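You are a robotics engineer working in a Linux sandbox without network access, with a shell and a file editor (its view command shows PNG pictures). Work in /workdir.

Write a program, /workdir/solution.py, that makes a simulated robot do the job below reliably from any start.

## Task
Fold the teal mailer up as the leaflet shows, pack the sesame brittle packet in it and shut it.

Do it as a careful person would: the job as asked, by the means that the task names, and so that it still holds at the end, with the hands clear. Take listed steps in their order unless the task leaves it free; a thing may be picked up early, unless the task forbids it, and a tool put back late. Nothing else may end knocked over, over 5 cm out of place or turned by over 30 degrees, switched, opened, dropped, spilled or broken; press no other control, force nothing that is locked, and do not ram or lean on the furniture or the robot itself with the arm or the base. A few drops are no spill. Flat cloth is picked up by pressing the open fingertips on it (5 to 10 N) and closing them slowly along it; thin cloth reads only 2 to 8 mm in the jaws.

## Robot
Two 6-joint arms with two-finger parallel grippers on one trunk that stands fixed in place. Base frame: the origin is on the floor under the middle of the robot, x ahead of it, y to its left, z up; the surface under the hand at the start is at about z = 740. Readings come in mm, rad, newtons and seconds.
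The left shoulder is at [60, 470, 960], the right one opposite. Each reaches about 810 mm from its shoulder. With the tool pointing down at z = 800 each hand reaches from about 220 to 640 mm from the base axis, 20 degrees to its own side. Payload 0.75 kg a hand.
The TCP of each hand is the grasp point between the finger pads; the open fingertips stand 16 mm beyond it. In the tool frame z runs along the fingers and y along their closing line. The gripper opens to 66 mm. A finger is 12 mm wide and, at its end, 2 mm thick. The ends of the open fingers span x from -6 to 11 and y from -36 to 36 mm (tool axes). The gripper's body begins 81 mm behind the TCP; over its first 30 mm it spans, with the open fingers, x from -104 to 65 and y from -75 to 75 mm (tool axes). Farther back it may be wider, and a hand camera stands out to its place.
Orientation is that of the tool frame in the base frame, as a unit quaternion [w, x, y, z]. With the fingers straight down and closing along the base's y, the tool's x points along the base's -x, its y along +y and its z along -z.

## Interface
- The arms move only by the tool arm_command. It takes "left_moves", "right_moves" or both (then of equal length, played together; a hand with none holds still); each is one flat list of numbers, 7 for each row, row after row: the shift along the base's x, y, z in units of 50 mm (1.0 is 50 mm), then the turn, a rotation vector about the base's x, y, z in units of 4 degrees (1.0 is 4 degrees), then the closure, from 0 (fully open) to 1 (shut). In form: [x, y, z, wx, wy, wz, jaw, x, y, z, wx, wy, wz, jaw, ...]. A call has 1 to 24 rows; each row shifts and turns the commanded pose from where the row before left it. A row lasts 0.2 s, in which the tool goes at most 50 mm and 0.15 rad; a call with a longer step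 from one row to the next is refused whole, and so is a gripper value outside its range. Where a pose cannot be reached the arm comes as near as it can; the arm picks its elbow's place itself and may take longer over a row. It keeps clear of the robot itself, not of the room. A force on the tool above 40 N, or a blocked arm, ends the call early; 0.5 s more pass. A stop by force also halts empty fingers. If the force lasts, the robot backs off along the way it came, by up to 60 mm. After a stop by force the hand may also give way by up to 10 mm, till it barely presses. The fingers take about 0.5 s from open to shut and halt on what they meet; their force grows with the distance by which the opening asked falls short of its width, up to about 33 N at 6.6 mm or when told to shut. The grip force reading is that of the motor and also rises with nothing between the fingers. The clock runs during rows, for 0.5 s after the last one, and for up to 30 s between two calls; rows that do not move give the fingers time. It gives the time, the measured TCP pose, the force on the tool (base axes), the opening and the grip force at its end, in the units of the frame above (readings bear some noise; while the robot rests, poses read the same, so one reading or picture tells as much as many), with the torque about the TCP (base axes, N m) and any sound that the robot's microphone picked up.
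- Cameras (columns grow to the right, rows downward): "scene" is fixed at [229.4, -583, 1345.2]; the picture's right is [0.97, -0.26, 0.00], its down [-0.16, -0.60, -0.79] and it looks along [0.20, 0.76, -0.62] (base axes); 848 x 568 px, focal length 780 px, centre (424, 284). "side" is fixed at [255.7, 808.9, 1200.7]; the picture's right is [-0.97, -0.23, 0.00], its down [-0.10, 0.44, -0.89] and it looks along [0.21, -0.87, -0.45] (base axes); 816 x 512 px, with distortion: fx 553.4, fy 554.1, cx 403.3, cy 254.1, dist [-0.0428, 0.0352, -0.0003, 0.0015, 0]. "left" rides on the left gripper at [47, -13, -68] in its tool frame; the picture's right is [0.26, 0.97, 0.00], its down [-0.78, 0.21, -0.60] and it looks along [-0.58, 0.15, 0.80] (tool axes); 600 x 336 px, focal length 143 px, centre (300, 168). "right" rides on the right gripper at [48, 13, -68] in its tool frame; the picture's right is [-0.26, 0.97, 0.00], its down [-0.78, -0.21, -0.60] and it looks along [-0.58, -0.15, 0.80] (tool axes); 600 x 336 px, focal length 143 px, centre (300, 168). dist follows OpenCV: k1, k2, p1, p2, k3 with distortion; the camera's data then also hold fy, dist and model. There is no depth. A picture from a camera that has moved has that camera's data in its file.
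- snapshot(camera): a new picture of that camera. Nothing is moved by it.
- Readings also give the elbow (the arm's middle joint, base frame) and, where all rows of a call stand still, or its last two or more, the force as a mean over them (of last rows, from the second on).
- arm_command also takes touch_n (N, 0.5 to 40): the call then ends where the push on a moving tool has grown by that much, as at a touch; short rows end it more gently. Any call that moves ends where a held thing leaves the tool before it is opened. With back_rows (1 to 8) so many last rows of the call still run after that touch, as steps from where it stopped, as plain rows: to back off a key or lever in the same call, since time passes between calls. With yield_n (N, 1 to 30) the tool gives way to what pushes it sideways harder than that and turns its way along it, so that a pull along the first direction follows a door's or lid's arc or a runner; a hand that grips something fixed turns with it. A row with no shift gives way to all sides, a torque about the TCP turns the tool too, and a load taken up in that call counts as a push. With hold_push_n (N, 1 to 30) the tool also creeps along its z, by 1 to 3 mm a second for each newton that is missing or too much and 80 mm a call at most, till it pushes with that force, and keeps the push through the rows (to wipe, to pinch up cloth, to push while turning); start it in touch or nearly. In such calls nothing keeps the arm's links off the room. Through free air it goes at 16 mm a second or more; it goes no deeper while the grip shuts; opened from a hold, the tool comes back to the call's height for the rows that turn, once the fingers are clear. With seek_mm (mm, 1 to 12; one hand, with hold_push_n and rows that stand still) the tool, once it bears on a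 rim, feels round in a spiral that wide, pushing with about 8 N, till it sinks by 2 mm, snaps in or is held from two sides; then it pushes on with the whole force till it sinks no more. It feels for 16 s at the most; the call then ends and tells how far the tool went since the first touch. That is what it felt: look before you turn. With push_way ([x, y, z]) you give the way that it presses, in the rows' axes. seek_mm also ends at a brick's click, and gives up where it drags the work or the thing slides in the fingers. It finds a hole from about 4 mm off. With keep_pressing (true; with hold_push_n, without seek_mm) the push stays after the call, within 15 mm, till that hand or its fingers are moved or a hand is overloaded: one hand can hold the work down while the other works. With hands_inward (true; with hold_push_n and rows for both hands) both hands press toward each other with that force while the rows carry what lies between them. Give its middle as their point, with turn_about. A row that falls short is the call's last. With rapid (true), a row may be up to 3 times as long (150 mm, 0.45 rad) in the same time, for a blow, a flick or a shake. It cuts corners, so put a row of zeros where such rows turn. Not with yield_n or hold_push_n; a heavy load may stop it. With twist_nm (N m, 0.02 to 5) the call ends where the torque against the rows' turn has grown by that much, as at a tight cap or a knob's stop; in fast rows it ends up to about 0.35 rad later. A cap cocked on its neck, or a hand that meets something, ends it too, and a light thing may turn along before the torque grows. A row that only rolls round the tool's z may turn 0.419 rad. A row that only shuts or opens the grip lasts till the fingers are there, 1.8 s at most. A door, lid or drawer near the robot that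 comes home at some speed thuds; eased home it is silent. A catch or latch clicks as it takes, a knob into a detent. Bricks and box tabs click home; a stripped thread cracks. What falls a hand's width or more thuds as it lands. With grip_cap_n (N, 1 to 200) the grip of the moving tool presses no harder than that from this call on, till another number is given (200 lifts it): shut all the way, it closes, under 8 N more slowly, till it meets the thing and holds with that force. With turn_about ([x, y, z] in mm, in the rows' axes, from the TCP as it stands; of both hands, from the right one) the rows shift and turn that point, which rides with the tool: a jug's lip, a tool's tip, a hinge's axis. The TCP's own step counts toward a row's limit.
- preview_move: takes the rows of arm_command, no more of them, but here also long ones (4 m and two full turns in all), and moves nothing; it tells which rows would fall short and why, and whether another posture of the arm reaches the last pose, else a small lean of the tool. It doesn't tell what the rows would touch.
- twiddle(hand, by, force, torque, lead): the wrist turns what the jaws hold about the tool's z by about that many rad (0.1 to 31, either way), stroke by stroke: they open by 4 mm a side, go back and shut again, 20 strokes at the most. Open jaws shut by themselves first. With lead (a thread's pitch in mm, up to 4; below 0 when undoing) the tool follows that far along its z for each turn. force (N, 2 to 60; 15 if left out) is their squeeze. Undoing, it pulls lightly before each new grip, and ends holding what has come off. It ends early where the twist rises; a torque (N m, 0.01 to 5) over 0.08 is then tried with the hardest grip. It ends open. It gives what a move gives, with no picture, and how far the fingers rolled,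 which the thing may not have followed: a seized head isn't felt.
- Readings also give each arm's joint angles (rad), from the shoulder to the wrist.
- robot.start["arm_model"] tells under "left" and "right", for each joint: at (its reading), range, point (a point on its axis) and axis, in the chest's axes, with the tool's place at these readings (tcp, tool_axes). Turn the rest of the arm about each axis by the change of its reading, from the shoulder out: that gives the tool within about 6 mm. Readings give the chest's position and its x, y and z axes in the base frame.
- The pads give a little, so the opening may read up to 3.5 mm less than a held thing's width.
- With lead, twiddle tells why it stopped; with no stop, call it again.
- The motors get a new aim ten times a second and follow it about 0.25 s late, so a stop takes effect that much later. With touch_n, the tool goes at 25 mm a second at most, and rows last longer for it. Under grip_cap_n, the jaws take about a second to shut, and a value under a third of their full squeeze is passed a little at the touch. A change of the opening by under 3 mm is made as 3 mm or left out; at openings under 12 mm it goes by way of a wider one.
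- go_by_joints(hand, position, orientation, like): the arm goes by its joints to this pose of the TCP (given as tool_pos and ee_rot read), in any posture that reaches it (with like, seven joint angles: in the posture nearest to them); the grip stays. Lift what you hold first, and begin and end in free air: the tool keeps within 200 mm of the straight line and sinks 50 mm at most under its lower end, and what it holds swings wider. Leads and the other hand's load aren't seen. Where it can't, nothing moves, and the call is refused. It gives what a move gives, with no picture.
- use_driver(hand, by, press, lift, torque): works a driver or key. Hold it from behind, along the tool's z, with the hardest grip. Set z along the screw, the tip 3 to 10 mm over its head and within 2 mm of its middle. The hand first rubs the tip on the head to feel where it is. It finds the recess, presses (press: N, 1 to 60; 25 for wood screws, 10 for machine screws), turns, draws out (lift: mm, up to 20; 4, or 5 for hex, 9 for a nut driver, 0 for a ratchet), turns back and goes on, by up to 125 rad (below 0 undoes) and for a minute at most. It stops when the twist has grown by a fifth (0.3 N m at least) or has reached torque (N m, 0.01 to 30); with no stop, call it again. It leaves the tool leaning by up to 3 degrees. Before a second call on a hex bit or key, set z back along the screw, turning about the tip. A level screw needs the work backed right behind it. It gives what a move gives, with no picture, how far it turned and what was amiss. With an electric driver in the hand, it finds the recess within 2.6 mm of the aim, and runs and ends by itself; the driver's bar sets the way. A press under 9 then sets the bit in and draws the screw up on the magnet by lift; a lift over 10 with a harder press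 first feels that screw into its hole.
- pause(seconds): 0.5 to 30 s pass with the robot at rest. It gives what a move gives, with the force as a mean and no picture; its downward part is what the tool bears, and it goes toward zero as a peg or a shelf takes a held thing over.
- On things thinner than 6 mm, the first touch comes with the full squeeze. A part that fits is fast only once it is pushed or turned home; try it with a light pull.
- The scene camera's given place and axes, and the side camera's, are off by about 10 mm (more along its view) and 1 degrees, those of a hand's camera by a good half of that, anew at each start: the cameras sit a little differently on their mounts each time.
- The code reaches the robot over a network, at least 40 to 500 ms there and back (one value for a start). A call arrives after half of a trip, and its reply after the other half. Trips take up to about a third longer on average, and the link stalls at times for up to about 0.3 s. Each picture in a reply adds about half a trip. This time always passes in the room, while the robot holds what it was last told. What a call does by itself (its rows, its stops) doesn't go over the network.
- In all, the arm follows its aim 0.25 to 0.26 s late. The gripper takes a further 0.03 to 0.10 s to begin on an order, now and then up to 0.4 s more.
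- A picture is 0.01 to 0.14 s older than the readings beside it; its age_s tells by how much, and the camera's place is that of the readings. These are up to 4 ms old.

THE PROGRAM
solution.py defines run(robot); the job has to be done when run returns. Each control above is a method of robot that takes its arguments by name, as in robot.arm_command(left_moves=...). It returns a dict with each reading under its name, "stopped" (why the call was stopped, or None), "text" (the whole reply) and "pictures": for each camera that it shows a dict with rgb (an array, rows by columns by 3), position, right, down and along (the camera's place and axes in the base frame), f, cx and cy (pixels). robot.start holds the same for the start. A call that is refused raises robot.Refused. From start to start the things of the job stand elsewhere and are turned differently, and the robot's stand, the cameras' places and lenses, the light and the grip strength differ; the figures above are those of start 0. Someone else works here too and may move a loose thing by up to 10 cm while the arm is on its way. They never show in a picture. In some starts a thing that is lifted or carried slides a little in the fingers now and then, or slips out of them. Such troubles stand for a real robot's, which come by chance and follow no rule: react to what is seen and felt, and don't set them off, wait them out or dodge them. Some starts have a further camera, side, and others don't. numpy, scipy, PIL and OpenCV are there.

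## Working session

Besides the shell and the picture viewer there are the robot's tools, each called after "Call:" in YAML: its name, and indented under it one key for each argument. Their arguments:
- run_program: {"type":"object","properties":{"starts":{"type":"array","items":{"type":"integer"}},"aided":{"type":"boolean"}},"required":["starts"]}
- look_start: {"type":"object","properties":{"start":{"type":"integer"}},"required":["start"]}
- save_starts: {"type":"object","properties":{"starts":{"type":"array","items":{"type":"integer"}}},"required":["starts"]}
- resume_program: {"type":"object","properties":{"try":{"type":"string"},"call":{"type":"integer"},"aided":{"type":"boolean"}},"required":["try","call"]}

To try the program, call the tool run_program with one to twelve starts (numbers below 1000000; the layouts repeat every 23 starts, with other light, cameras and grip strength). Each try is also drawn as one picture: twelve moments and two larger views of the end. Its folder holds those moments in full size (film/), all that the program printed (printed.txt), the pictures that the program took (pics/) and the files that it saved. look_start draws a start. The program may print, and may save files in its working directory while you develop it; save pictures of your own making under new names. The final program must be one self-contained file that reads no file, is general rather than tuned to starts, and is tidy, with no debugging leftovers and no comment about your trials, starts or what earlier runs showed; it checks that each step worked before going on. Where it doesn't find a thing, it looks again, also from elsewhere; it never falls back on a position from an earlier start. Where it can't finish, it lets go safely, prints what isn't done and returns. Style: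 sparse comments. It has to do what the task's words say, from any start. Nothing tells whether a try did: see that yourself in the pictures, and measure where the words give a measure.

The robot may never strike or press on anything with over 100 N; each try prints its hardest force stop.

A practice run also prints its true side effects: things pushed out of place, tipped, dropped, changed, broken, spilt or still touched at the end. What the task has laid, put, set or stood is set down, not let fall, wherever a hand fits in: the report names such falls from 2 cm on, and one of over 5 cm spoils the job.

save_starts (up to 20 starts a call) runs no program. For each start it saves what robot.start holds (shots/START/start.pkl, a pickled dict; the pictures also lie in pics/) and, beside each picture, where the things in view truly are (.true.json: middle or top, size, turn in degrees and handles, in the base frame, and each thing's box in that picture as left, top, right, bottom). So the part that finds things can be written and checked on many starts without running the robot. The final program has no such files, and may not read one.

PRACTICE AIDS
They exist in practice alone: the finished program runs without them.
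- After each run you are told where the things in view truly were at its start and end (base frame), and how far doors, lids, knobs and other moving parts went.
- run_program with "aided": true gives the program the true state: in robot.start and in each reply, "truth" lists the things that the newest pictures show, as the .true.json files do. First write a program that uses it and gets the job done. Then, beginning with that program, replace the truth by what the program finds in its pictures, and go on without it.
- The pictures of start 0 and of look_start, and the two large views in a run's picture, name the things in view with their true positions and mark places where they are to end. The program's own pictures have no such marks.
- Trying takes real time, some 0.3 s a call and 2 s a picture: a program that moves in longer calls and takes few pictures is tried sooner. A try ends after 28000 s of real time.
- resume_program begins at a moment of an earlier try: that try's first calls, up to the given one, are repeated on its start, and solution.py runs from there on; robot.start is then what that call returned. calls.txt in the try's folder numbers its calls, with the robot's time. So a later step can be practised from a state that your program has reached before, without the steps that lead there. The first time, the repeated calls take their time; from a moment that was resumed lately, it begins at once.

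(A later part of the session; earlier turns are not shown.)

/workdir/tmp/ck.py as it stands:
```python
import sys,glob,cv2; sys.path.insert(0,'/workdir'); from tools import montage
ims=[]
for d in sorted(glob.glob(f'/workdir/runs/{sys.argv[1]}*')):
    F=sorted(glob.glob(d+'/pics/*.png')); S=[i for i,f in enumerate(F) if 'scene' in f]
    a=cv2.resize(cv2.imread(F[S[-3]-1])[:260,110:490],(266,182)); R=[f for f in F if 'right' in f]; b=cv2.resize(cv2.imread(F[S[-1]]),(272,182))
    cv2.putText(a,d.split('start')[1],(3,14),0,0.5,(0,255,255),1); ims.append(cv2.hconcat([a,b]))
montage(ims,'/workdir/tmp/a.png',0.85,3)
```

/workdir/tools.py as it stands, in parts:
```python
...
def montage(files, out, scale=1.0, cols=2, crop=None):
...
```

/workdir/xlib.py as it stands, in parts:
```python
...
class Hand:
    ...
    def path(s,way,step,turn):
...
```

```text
truly, at the start (base frame, mm): teal mailer middle [420.0, -13.0, 741.0], turned 4.0 degrees; sesame brittle packet middle [466.0, -183.0, 753.0], turned -156.0 degrees; teal mailer inside top [420.0, -9.0, 743.0], turned 4.0 degrees; teal mailer left back ear middle [309.0, 59.0, 741.0], turned to 0.0 degrees (shut 90.0, open 0.0); teal mailer left front ear middle [320.0, -99.0, 741.0], turned to -0.0 degrees (shut 90.0, open 0.0); teal mailer left lid wing middle [315.0, 141.0, 741.0], turned to 0.0 degrees (shut 90.0, open 0.0); teal mailer left wall top middle [278.0, -23.0, 741.0], turned to 0.0 degrees (shut 90.0, open 0.0); teal mailer left outer wall middle [308.0, -21.0, 741.0], turned to -0.0 degrees (shut 90.0, open 0.0); teal mailer left inner wall middle [249.0, -25.0, 741.0], turned to 0.0 degrees (shut 90.0, open 0.0); teal mailer back wall middle [414.0, 67.0, 741.0], turned to -0.0 degrees (shut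 90.0, open 0.0); teal mailer front wall middle [426.0, -93.0, 741.0], turned to 0.0 degrees (shut 90.0, open 0.0); teal mailer lid middle [409.0, 146.0, 741.0], turned to -0.0 degrees (shut 90.0, open 0.0); carbon cartridge middle [395.0, -365.0, 776.0], turned 90.0 degrees; teal mailer tuck flap middle [404.0, 221.0, 741.0], turned to -0.0 degrees (shut 90.0, open 0.0); filter lever middle [286.0, -360.0, 749.0], turned -120.0 degrees; teal mailer right front ear middle [531.0, -85.0, 741.0], turned to -0.0 degrees (shut 90.0, open 0.0)
truly, at the end (base frame, mm): teal mailer middle [371.0, -27.0, 741.0], turned -18.0 degrees; teal mailer inside top [372.0, -23.0, 743.0], turned -18.0 degrees; carbon cartridge middle [395.0, -365.0, 776.0], turned 90.0 degrees; holder bar middle [385.0, 371.0, 750.0], turned -180.0 degrees; teal mailer front wall middle [355.0, -79.0, 768.0], turned to 89.4 degrees (shut 90.0, open 0.0); teal mailer tuck flap middle [356.0, -76.0, 767.0], turned to 88.0 degrees (shut 90.0, open 0.0); filter lever middle [286.0, -360.0, 749.0], turned -120.0 degrees; teal mailer lid middle [371.0, -26.0, 792.0], turned to 91.5 degrees (shut 90.0, open 0.0); teal mailer right wall top middle [450.0, -52.0, 795.0], turned to 82.5 degrees (shut 90.0, open 0.0); holder bar middle [385.0, 423.0, 750.0], turned -180.0 degrees; teal mailer left wall top middle [292.0, -2.0, 795.0], turned to 83.2 degrees (shut 90.0, open 0.0); teal mailer left front ear middle [283.0, -31.0, 767.0], turned to 89.5 degrees (shut 90.0, open 0.0); teal mailer right inner wall middle [446.0, -51.0, 769.0], turned to 96.7 degrees (shut 90.0, open 0.0); teal mailer right outer wall middle [453.0, -53.0, 768.0], turned to 89.5 degrees (shut 90.0, open 0.0); teal mailer left lid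 wing middle [301.0, -4.0, 773.0], turned to 91.3 degrees (shut 90.0, open 0.0); teal mailer left inner wall middle [296.0, -3.0, 769.0], turned to 96.0 degrees (shut 90.0, open 0.0)
truly, parts that move: teal mailer left back ear turns from 90 (shut) to 0 (open) degrees: 0 at the start, -62.4 to 155.5 on the way, 89.5 at the end; teal mailer left front ear turns from 90 (shut) to 0 (open) degrees: -0 at the start, -10.7 to 153.8 on the way, 89.5 at the end; teal mailer left lid wing turns from 90 (shut) to 0 (open) degrees: 0 at the start, 0 to 158 on the way, 91.3 at the end; teal mailer left wall top turns from 90 (shut) to 0 (open) degrees: 0 at the start, -0.1 to 99.1 on the way, 83.2 at the end; teal mailer left outer wall turns from 90 (shut) to 0 (open) degrees: -0 at the start, -0 to 90.5 on the way, 89.5 at the end; teal mailer left inner wall turns from 90 (shut) to 0 (open) degrees: 0 at the start, -0.1 to 108.7 on the way, 96 at the end; teal mailer back wall turns from 90 (shut) to 0 (open) degrees: -0 at the start, -0.4 to 157.5 on the way, 91 at the end; teal mailer front wall turns from 90 (shut) to 0 (open) degrees: 0 at the start, 0 to 139.8 on the way, 89.4 at the end

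start 851020: the program ran to its end; ended at 1169 s after 560 calls; force stops 0; side effects: none; picture: runs/075_start851020/film.png
truly, at the start (base frame, mm): teal mailer middle [485.0, 98.0, 741.0], turned 48.0 degrees; sesame brittle packet middle [520.0, -143.0, 753.0], turned -151.0 degrees; teal mailer inside top [482.0, 101.0, 743.0], turned 48.0 degrees; teal mailer lid middle [367.0, 205.0, 741.0], turned to -0.0 degrees (shut 90.0, open 0.0); teal mailer back wall middle [425.0, 152.0, 741.0], turned to -0.0 degrees (shut 90.0, open 0.0); teal mailer left lid wing middle [303.0, 137.0, 741.0], turned to 0.0 degrees (shut 90.0, open 0.0); teal mailer tuck flap middle [311.0, 256.0, 741.0], turned to -0.0 degrees (shut 90.0, open 0.0); teal mailer left back ear middle [355.0, 73.0, 741.0], turned to 0.0 degrees (shut 90.0, open 0.0); teal mailer right lid wing middle [429.0, 275.0, 741.0], turned to 0.0 degrees (shut 90.0, open 0.0); teal mailer left inner wall middle [370.0, -29.0, 741.0], turned to 0.0 degrees (shut 90.0, open 0.0); teal mailer right back ear middle [498.0, 230.0, 741.0], turned to 0.0 degrees (shut 90.0, open 0.0); teal mailer left wall top middle [389.0, -7.0, 741.0], turned to 0.0 degrees (shut 90.0, open 0.0); teal mailer left outer wall middle [409.0, 15.0, 741.0], turned to -0.0 degrees (shut 90.0, open 0.0); teal mailer left front ear middle [472.0, -33.0, 741.0], turned to -0.0 degrees (shut 90.0, open 0.0); teal mailer right outer wall middle [561.0, 181.0, 741.0], turned to -0.0 degrees (shut 90.0, open 0.0); teal mailer right wall top middle [581.0, 204.0, 741.0], turned to 0.0 degrees (shut 90.0, open 0.0)
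truly, at the end (base frame, mm): teal mailer middle [394.0, -35.0, 741.0], turned -13.0 degrees; teal mailer inside top [395.0, -31.0, 743.0], turned -13.0 degrees; teal mailer front wall middle [382.0, -88.0, 768.0], turned to 89.4 degrees (shut 90.0, open 0.0); teal mailer tuck flap middle [382.0, -85.0, 767.0], turned to 88.0 degrees (shut 90.0, open 0.0); filter lever middle [436.0, -310.0, 749.0], turned -120.0 degrees; teal mailer lid middle [394.0, -35.0, 792.0], turned to 91.5 degrees (shut 90.0, open 0.0); teal mailer left wall top middle [314.0, -16.0, 795.0], turned to 82.6 degrees (shut 90.0, open 0.0); teal mailer right wall top middle [475.0, -54.0, 795.0], turned to 83.6 degrees (shut 90.0, open 0.0); teal mailer left lid wing middle [323.0, -18.0, 773.0], turned to 92.8 degrees (shut 90.0, open 0.0); teal mailer left inner wall middle [317.0, -17.0, 769.0], turned to 96.5 degrees (shut 90.0, open 0.0); teal mailer left outer wall middle [310.0, -15.0, 768.0], turned to 89.5 degrees (shut 90.0, open 0.0); carbon cartridge middle [545.0, -315.0, 776.0], turned 90.0 degrees; teal mailer right inner wall middle [471.0, -53.0, 769.0], turned to 95.6 degrees (shut 90.0, open 0.0); teal mailer right outer wall middle [478.0, -55.0, 768.0], turned to 89.5 degrees (shut 90.0, open 0.0); rubber seal middle [475.0, -400.0, 746.0], turned 90.0 degrees; teal mailer back wall middle [406.0, 17.0, 768.0], turned to 91.0 degrees (shut 90.0, open 0.0)
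truly, parts that move: teal mailer lid turns from 90 (shut) to 0 (open) degrees: -0 at the start, -74.8 to 91.5 on the way, 91.5 at the end; teal mailer back wall turns from 90 (shut) to 0 (open) degrees: -0 at the start, -0.6 to 160.9 on the way, 91 at the end; teal mailer left lid wing turns from 90 (shut) to 0 (open) degrees: 0 at the start, 0 to 159.2 on the way, 92.8 at the end; teal mailer tuck flap turns from 90 (shut) to 0 (open) degrees: -0 at the start, -4.7 to 126.9 on the way, 88 at the end; teal mailer left back ear turns from 90 (shut) to 0 (open) degrees: 0 at the start, -73.7 to 156.1 on the way, 89.5 at the end; teal mailer right lid wing turns from 90 (shut) to 0 (open) degrees: 0 at the start, 0 to 159.8 on the way, 93.1 at the end; teal mailer left inner wall turns from 90 (shut) to 0 (open) degrees: 0 at the start, 0 to 109.2 on the way, 96.5 at the end; teal mailer right back ear turns from 90 (shut) to 0 (open) degrees: 0 at the start, -73.7 to 144.6 on the way, 89.5 at the end

start 851021: the program ran to its end; ended at 803 s after 497 calls; force stops 0; side effects: none; picture: runs/075_start851021/film.png
truly, at the start (base frame, mm): teal mailer middle [315.0, 189.0, 741.0], turned -83.0 degrees; sesame brittle packet middle [346.0, -97.0, 753.0], turned 68.0 degrees; teal mailer inside top [319.0, 190.0, 743.0], turned -83.0 degrees; teal mailer right inner wall middle [335.0, 19.0, 741.0], turned to 0.0 degrees (shut 90.0, open 0.0); teal mailer right wall top middle [332.0, 48.0, 741.0], turned to 0.0 degrees (shut 90.0, open 0.0); teal mailer right outer wall middle [328.0, 78.0, 741.0], turned to -0.0 degrees (shut 90.0, open 0.0); teal mailer right back ear middle [406.0, 93.0, 741.0], turned to 0.0 degrees (shut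 90.0, open 0.0); teal mailer right front ear middle [249.0, 75.0, 741.0], turned to -0.0 degrees (shut 90.0, open 0.0); teal mailer left back ear middle [382.0, 304.0, 741.0], turned to 0.0 degrees (shut 90.0, open 0.0); teal mailer left lid wing middle [464.0, 301.0, 741.0], turned to 0.0 degrees (shut 90.0, open 0.0); teal mailer right lid wing middle [486.0, 115.0, 741.0], turned to 0.0 degrees (shut 90.0, open 0.0); teal mailer left outer wall middle [302.0, 301.0, 741.0], turned to -0.0 degrees (shut 90.0, open 0.0); teal mailer left wall top middle [299.0, 331.0, 741.0], turned to 0.0 degrees (shut 90.0, open 0.0); teal mailer left inner wall middle [296.0, 360.0, 741.0], turned to 0.0 degrees (shut 90.0, open 0.0); teal mailer back wall middle [395.0, 199.0, 741.0], turned to -0.0 degrees (shut 90.0, open 0.0); carbon cartridge middle [395.0, -265.0, 776.0], turned 90.0 degrees
truly, at the end (base frame, mm): teal mailer inside top [371.0, -24.0, 743.0], turned -15.0 degrees; carbon cartridge middle [395.0, -265.0, 776.0], turned 90.0 degrees; filter lever middle [286.0, -260.0, 749.0], turned -120.0 degrees; teal mailer front wall middle [356.0, -81.0, 768.0], turned to 89.4 degrees (shut 90.0, open 0.0); rubber seal middle [325.0, -350.0, 746.0], turned 90.0 degrees; pleated sleeve middle [505.0, -300.0, 782.0], turned 90.0 degrees; teal mailer lid middle [371.0, -28.0, 792.0], turned to 91.5 degrees (shut 90.0, open 0.0); teal mailer right wall top middle [450.0, -50.0, 795.0], turned to 81.4 degrees (shut 90.0, open 0.0); teal mailer left wall top middle [291.0, -7.0, 795.0], turned to 80.5 degrees (shut 90.0, open 0.0); teal mailer right inner wall middle [447.0, -49.0, 770.0], turned to 97.7 degrees (shut 90.0, open 0.0); teal mailer right outer wall middle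 [454.0, -51.0, 768.0], turned to 89.5 degrees (shut 90.0, open 0.0); teal mailer left lid wing middle [299.0, -9.0, 773.0], turned to 91.3 degrees (shut 90.0, open 0.0); teal mailer left inner wall middle [294.0, -8.0, 770.0], turned to 98.6 degrees (shut 90.0, open 0.0); holder bar middle [385.0, 471.0, 750.0], turned -180.0 degrees; teal mailer left outer wall middle [287.0, -6.0, 768.0], turned to 89.5 degrees (shut 90.0, open 0.0); teal mailer back wall middle [384.0, 23.0, 768.0], turned to 91.0 degrees (shut 90.0, open 0.0)
truly, parts that move: teal mailer right inner wall turns from 90 (shut) to 0 (open) degrees: 0 at the start, 0 to 108.4 on the way, 97.7 at the end; teal mailer right wall top turns from 90 (shut) to 0 (open) degrees: 0 at the start, -0.2 to 99.2 on the way, 81.4 at the end; teal mailer right outer wall turns from 90 (shut) to 0 (open) degrees: -0 at the start, -0.6 to 90.5 on the way, 89.5 at the end; teal mailer right back ear turns from 90 (shut) to 0 (open) degrees: 0 at the start, -32.3 to 151.5 on the way, 89.5 at the end; teal mailer right front ear turns from 90 (shut) to 0 (open) degrees: -0 at the start, -10.9 to 158.1 on the way, 89.5 at the end; teal mailer left back ear turns from 90 (shut) to 0 (open) degrees: 0 at the start, -32.3 to 153.8 on the way, 89.5 at the end; teal mailer left lid wing turns from 90 (shut) to 0 (open) degrees: 0 at the start, -0.1 to 158.1 on the way, 91.3 at the end; teal mailer right lid wing turns from 90 (shut) to 0 (open) degrees: 0 at the start, 0 to 160.8 on the way, 91.8 at the end
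```

```bash
cd /workdir && wc -c runs/075*/printed.txt; python3 tmp/ck.py 075; cmp solution.py tmp/final_v2.py && echo same; ls runs | tail -30
```

```text
0 runs/075_start161000/printed.txt
0 runs/075_start161001/printed.txt
0 runs/075_start161004/printed.txt
0 runs/075_start391005/printed.txt
0 runs/075_start391006/printed.txt
0 runs/075_start391009/printed.txt
0 runs/075_start529013/printed.txt
0 runs/075_start529015/printed.txt
0 runs/075_start529019/printed.txt
0 runs/075_start851020/printed.txt
0 runs/075_start851021/printed.txt
0 total
same
071_start4604
071_start4606
071_start4609
071_start4613
071_start4620
072_start4602
073_start4604
074_start299010
074_start299011
074_start299012
074_start69002
074_start69003
074_start69007
074_start713014
074_start713016
074_start713017
074_start920008
074_start920018
074_start920022
075_start161000
075_start161001
075_start161004
075_start391005
075_start391006
075_start391009
075_start529013
075_start529015
075_start529019
075_start851020
075_start851021
```

View /workdir/tmp/a.png

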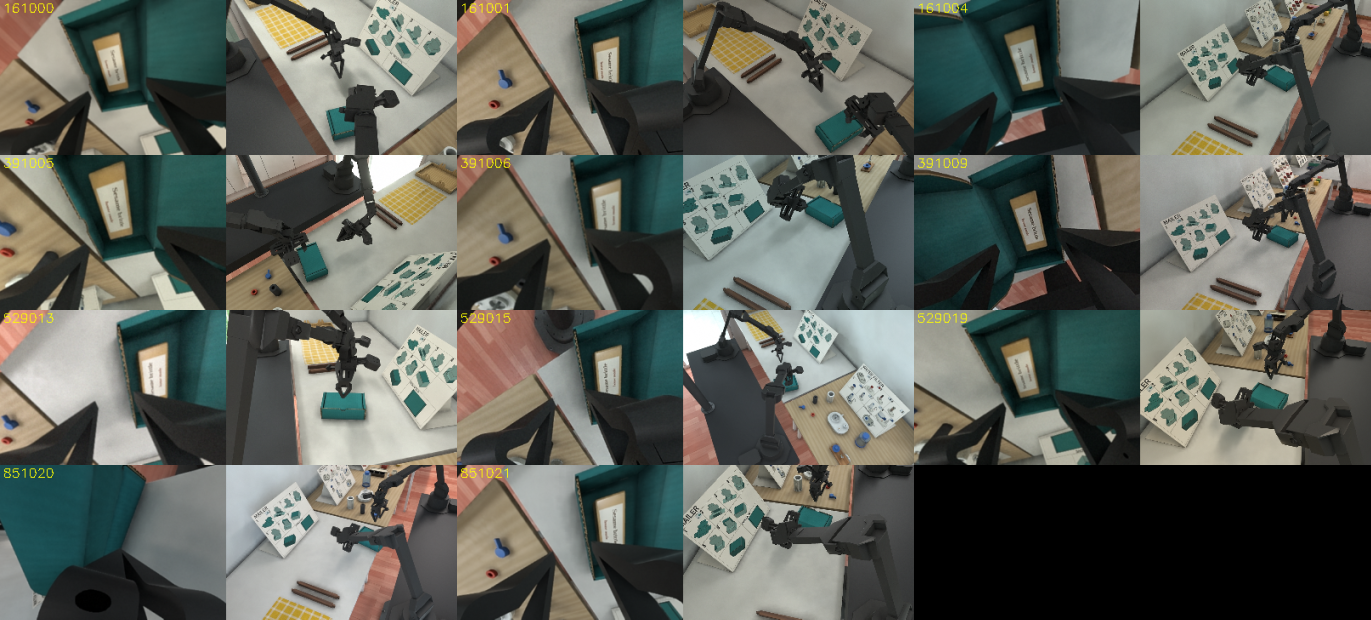

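```bash
cd /workdir && cat tmp/ck.py; ls runs/075_start851020 runs/075_start851020/film; ls runs/075_start851020/pics | grep png | tail -40; tail -60 runs/075_start851020/calls.txt | cut -c1-150
```

```text
import sys,glob,cv2; sys.path.insert(0,'/workdir'); from tools import montage
ims=[]
for d in sorted(glob.glob(f'/workdir/runs/{sys.argv[1]}*')):
    F=sorted(glob.glob(d+'/pics/*.png')); S=[i for i,f in enumerate(F) if 'scene' in f]
    a=cv2.resize(cv2.imread(F[S[-3]-1])[:260,110:490],(266,182)); R=[f for f in F if 'right' in f]; b=cv2.resize(cv2.imread(F[S[-1]]),(272,182))
    cv2.putText(a,d.split('start')[1],(3,14),0,0.5,(0,255,255),1); ims.append(cv2.hconcat([a,b]))
montage(ims,'/workdir/tmp/a.png',0.85,3)
runs/075_start851020:
calls.txt
film
film.png
pics
printed.txt
solution.py

runs/075_start851020/film:
00_0s.png
01_57s.png
02_124s.png
03_190s.png
04_354s.png
05_480s.png
06_611s.png
07_785s.png
08_924s.png
09_971s.png
10_1073s.png
11_1169s.png
496_right.png
497_left.png
498_side.png
500_right.png
502_right.png
506_scene.png
507_right.png
508_left.png
509_side.png
517_right.png
519_scene.png
520_right.png
521_left.png
522_side.png
524_right.png
525_scene.png
526_right.png
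527_left.png
528_side.png
530_right.png
534_left.png
536_left.png
542_scene.png
543_right.png
544_left.png
545_side.png
548_right.png
550_right.png
568_scene.png
569_right.png
570_left.png
571_side.png
573_left.png
575_left.png
578_right.png
580_right.png
595_scene.png
596_right.png
597_left.png
598_side.png
501 1013.4 s arm_command
502 1015.6 s arm_command
503 1016.0 s snapshot
504 1018.1 s arm_command
505 1018.6 s snapshot
506 1021.0 s arm_command
507 1023.4 s arm_command
508 1026.2 s arm_command
509 1028.8 s arm_command
510 1031.4 s arm_command
511 1033.2 s arm_command
512 1034.9 s arm_command
513 1037.2 s arm_command
514 1039.0 s arm_command
515 1040.9 s arm_command
516 1043.2 s arm_command
517 1045.0 s arm_command
518 1056.0 s pause
519 1059.2 s arm_command
520 1061.8 s arm_command
521 1072.7 s pause
522 1073.1 s snapshot
523 1073.9 s snapshot
524 1074.5 s snapshot
525 1075.2 s snapshot
526 1084.6 s arm_command
527 1085.1 s snapshot
528 1088.1 s arm_command
529 1088.6 s snapshot
530 1091.8 s arm_command
531 1094.0 s arm_command
532 1094.5 s snapshot
533 1097.0 s arm_command
534 1097.5 s snapshot
535 1099.7 s arm_command
536 1101.7 s arm_command
537 1103.5 s arm_command
538 1105.3 s arm_command
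539 1107.0 s arm_command
540 1109.3 s arm_command
541 1111.1 s arm_command
542 1112.9 s arm_command
543 1114.8 s arm_command
544 1125.7 s pause
545 1129.0 s arm_command
546 1131.5 s arm_command
547 1142.6 s pause
548 1143.2 s snapshot
549 1143.9 s snapshot
550 1144.6 s snapshot
551 1145.4 s snapshot
552 1154.2 s arm_command
553 1155.5 s go_by_joints
554 1157.3 s arm_command
555 1159.3 s arm_command
556 1161.1 s arm_command
557 1162.3 s go_by_joints
558 1164.0 s arm_command
559 1165.8 s arm_command
560 1169.0 s arm_command
```

```bash
cd /workdir && python3 - <<'E'
import sys,glob,cv2; sys.path.insert(0,'/workdir'); from tools import montage
d='runs/075_start851020'
F=sorted(glob.glob(d+'/pics/*.png'))
sel=[f for f in F if 470<=int(f.split('/')[-1][:3])<=530 and ('left' in f or 'right' in f)]+[f for f in F if f.split('/')[-1][:3] in('595','596','597','598')]
ims=[]
for f in sel:
    a=cv2.resize(cv2.imread(f),(400,240)); cv2.putText(a,f.split('/')[-1],(3,14),0,0.5,(0,255,255),1); ims.append(a)
print(len(ims))
montage(ims,'/workdir/tmp/a.png',0.85,4)
E
```

```text
23
```

View /workdir/tmp/a.png

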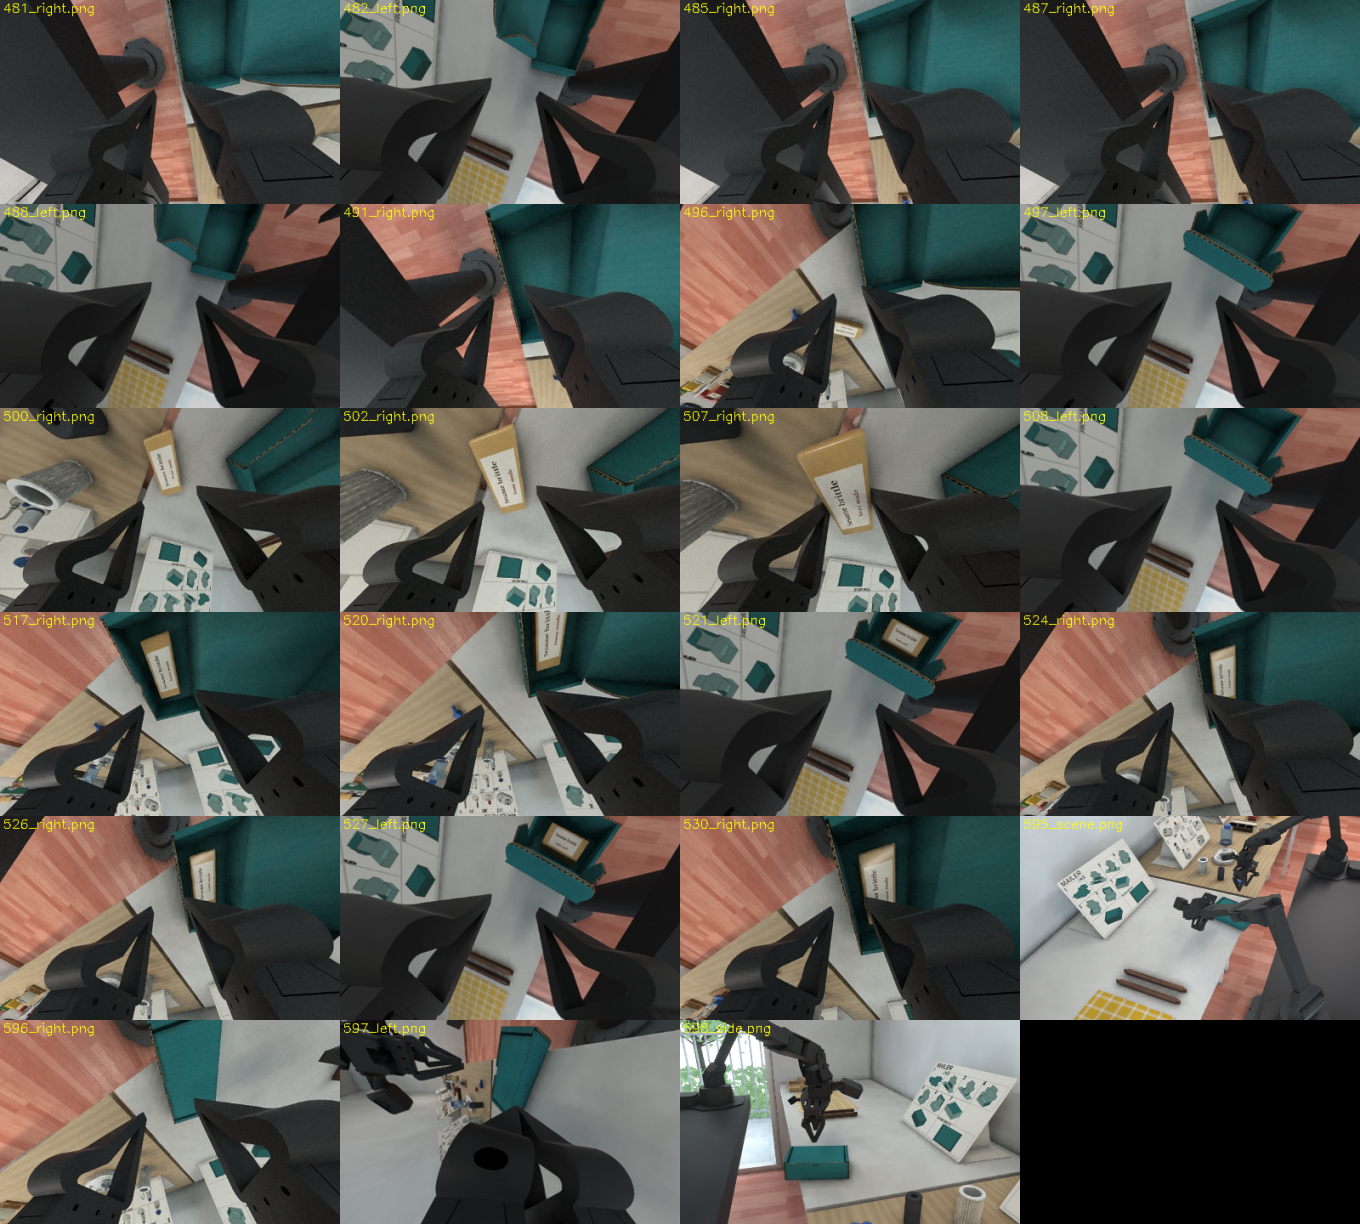

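View /workdir/runs/075_start851020/film.png

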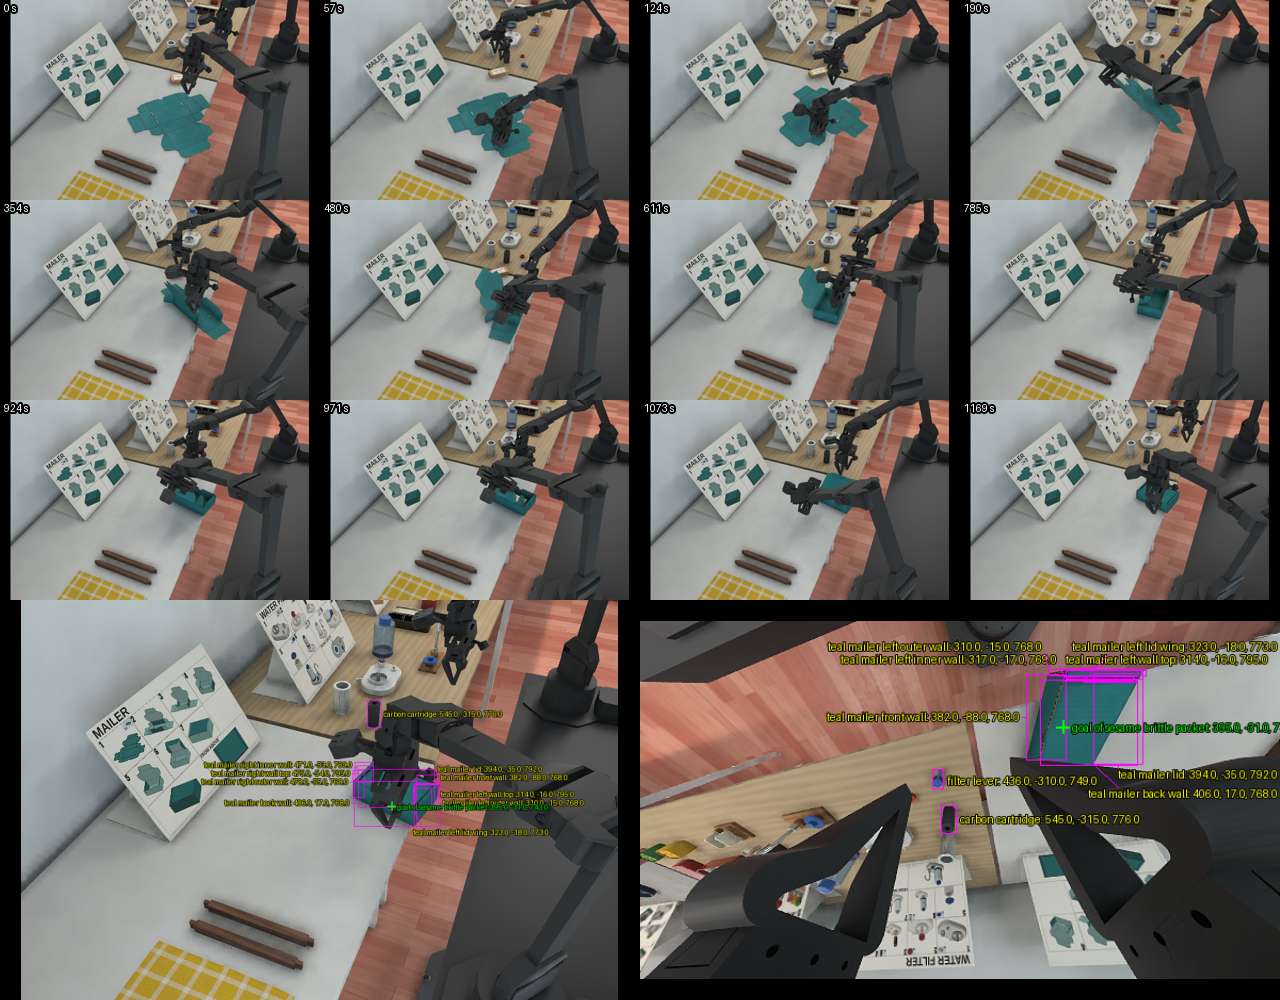

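```bash
cd /workdir && python3 -m py_compile solution.py && wc -l solution.py && grep -nE "open\(|imwrite|imread|truth|pickle|np\.load|np\.save" solution.py; grep -n "^import\|^from" solution.py; grep -n "print(" solution.py; cmp solution.py runs/075_start851020/solution.py && cmp solution.py runs/074_start69002/solution.py && echo identical
```

```text
1643 solution.py
3:import re
4:from collections import namedtuple
5:from contextlib import suppress
6:from functools import partial
7:from itertools import product
9:import cv2
10:import numpy as np
11:from scipy.ndimage import maximum_filter
12:from scipy.optimize import least_squares
13:from scipy.spatial.transform import Rotation
1643:        print("Not done:", "; ".join(undone))
identical
```

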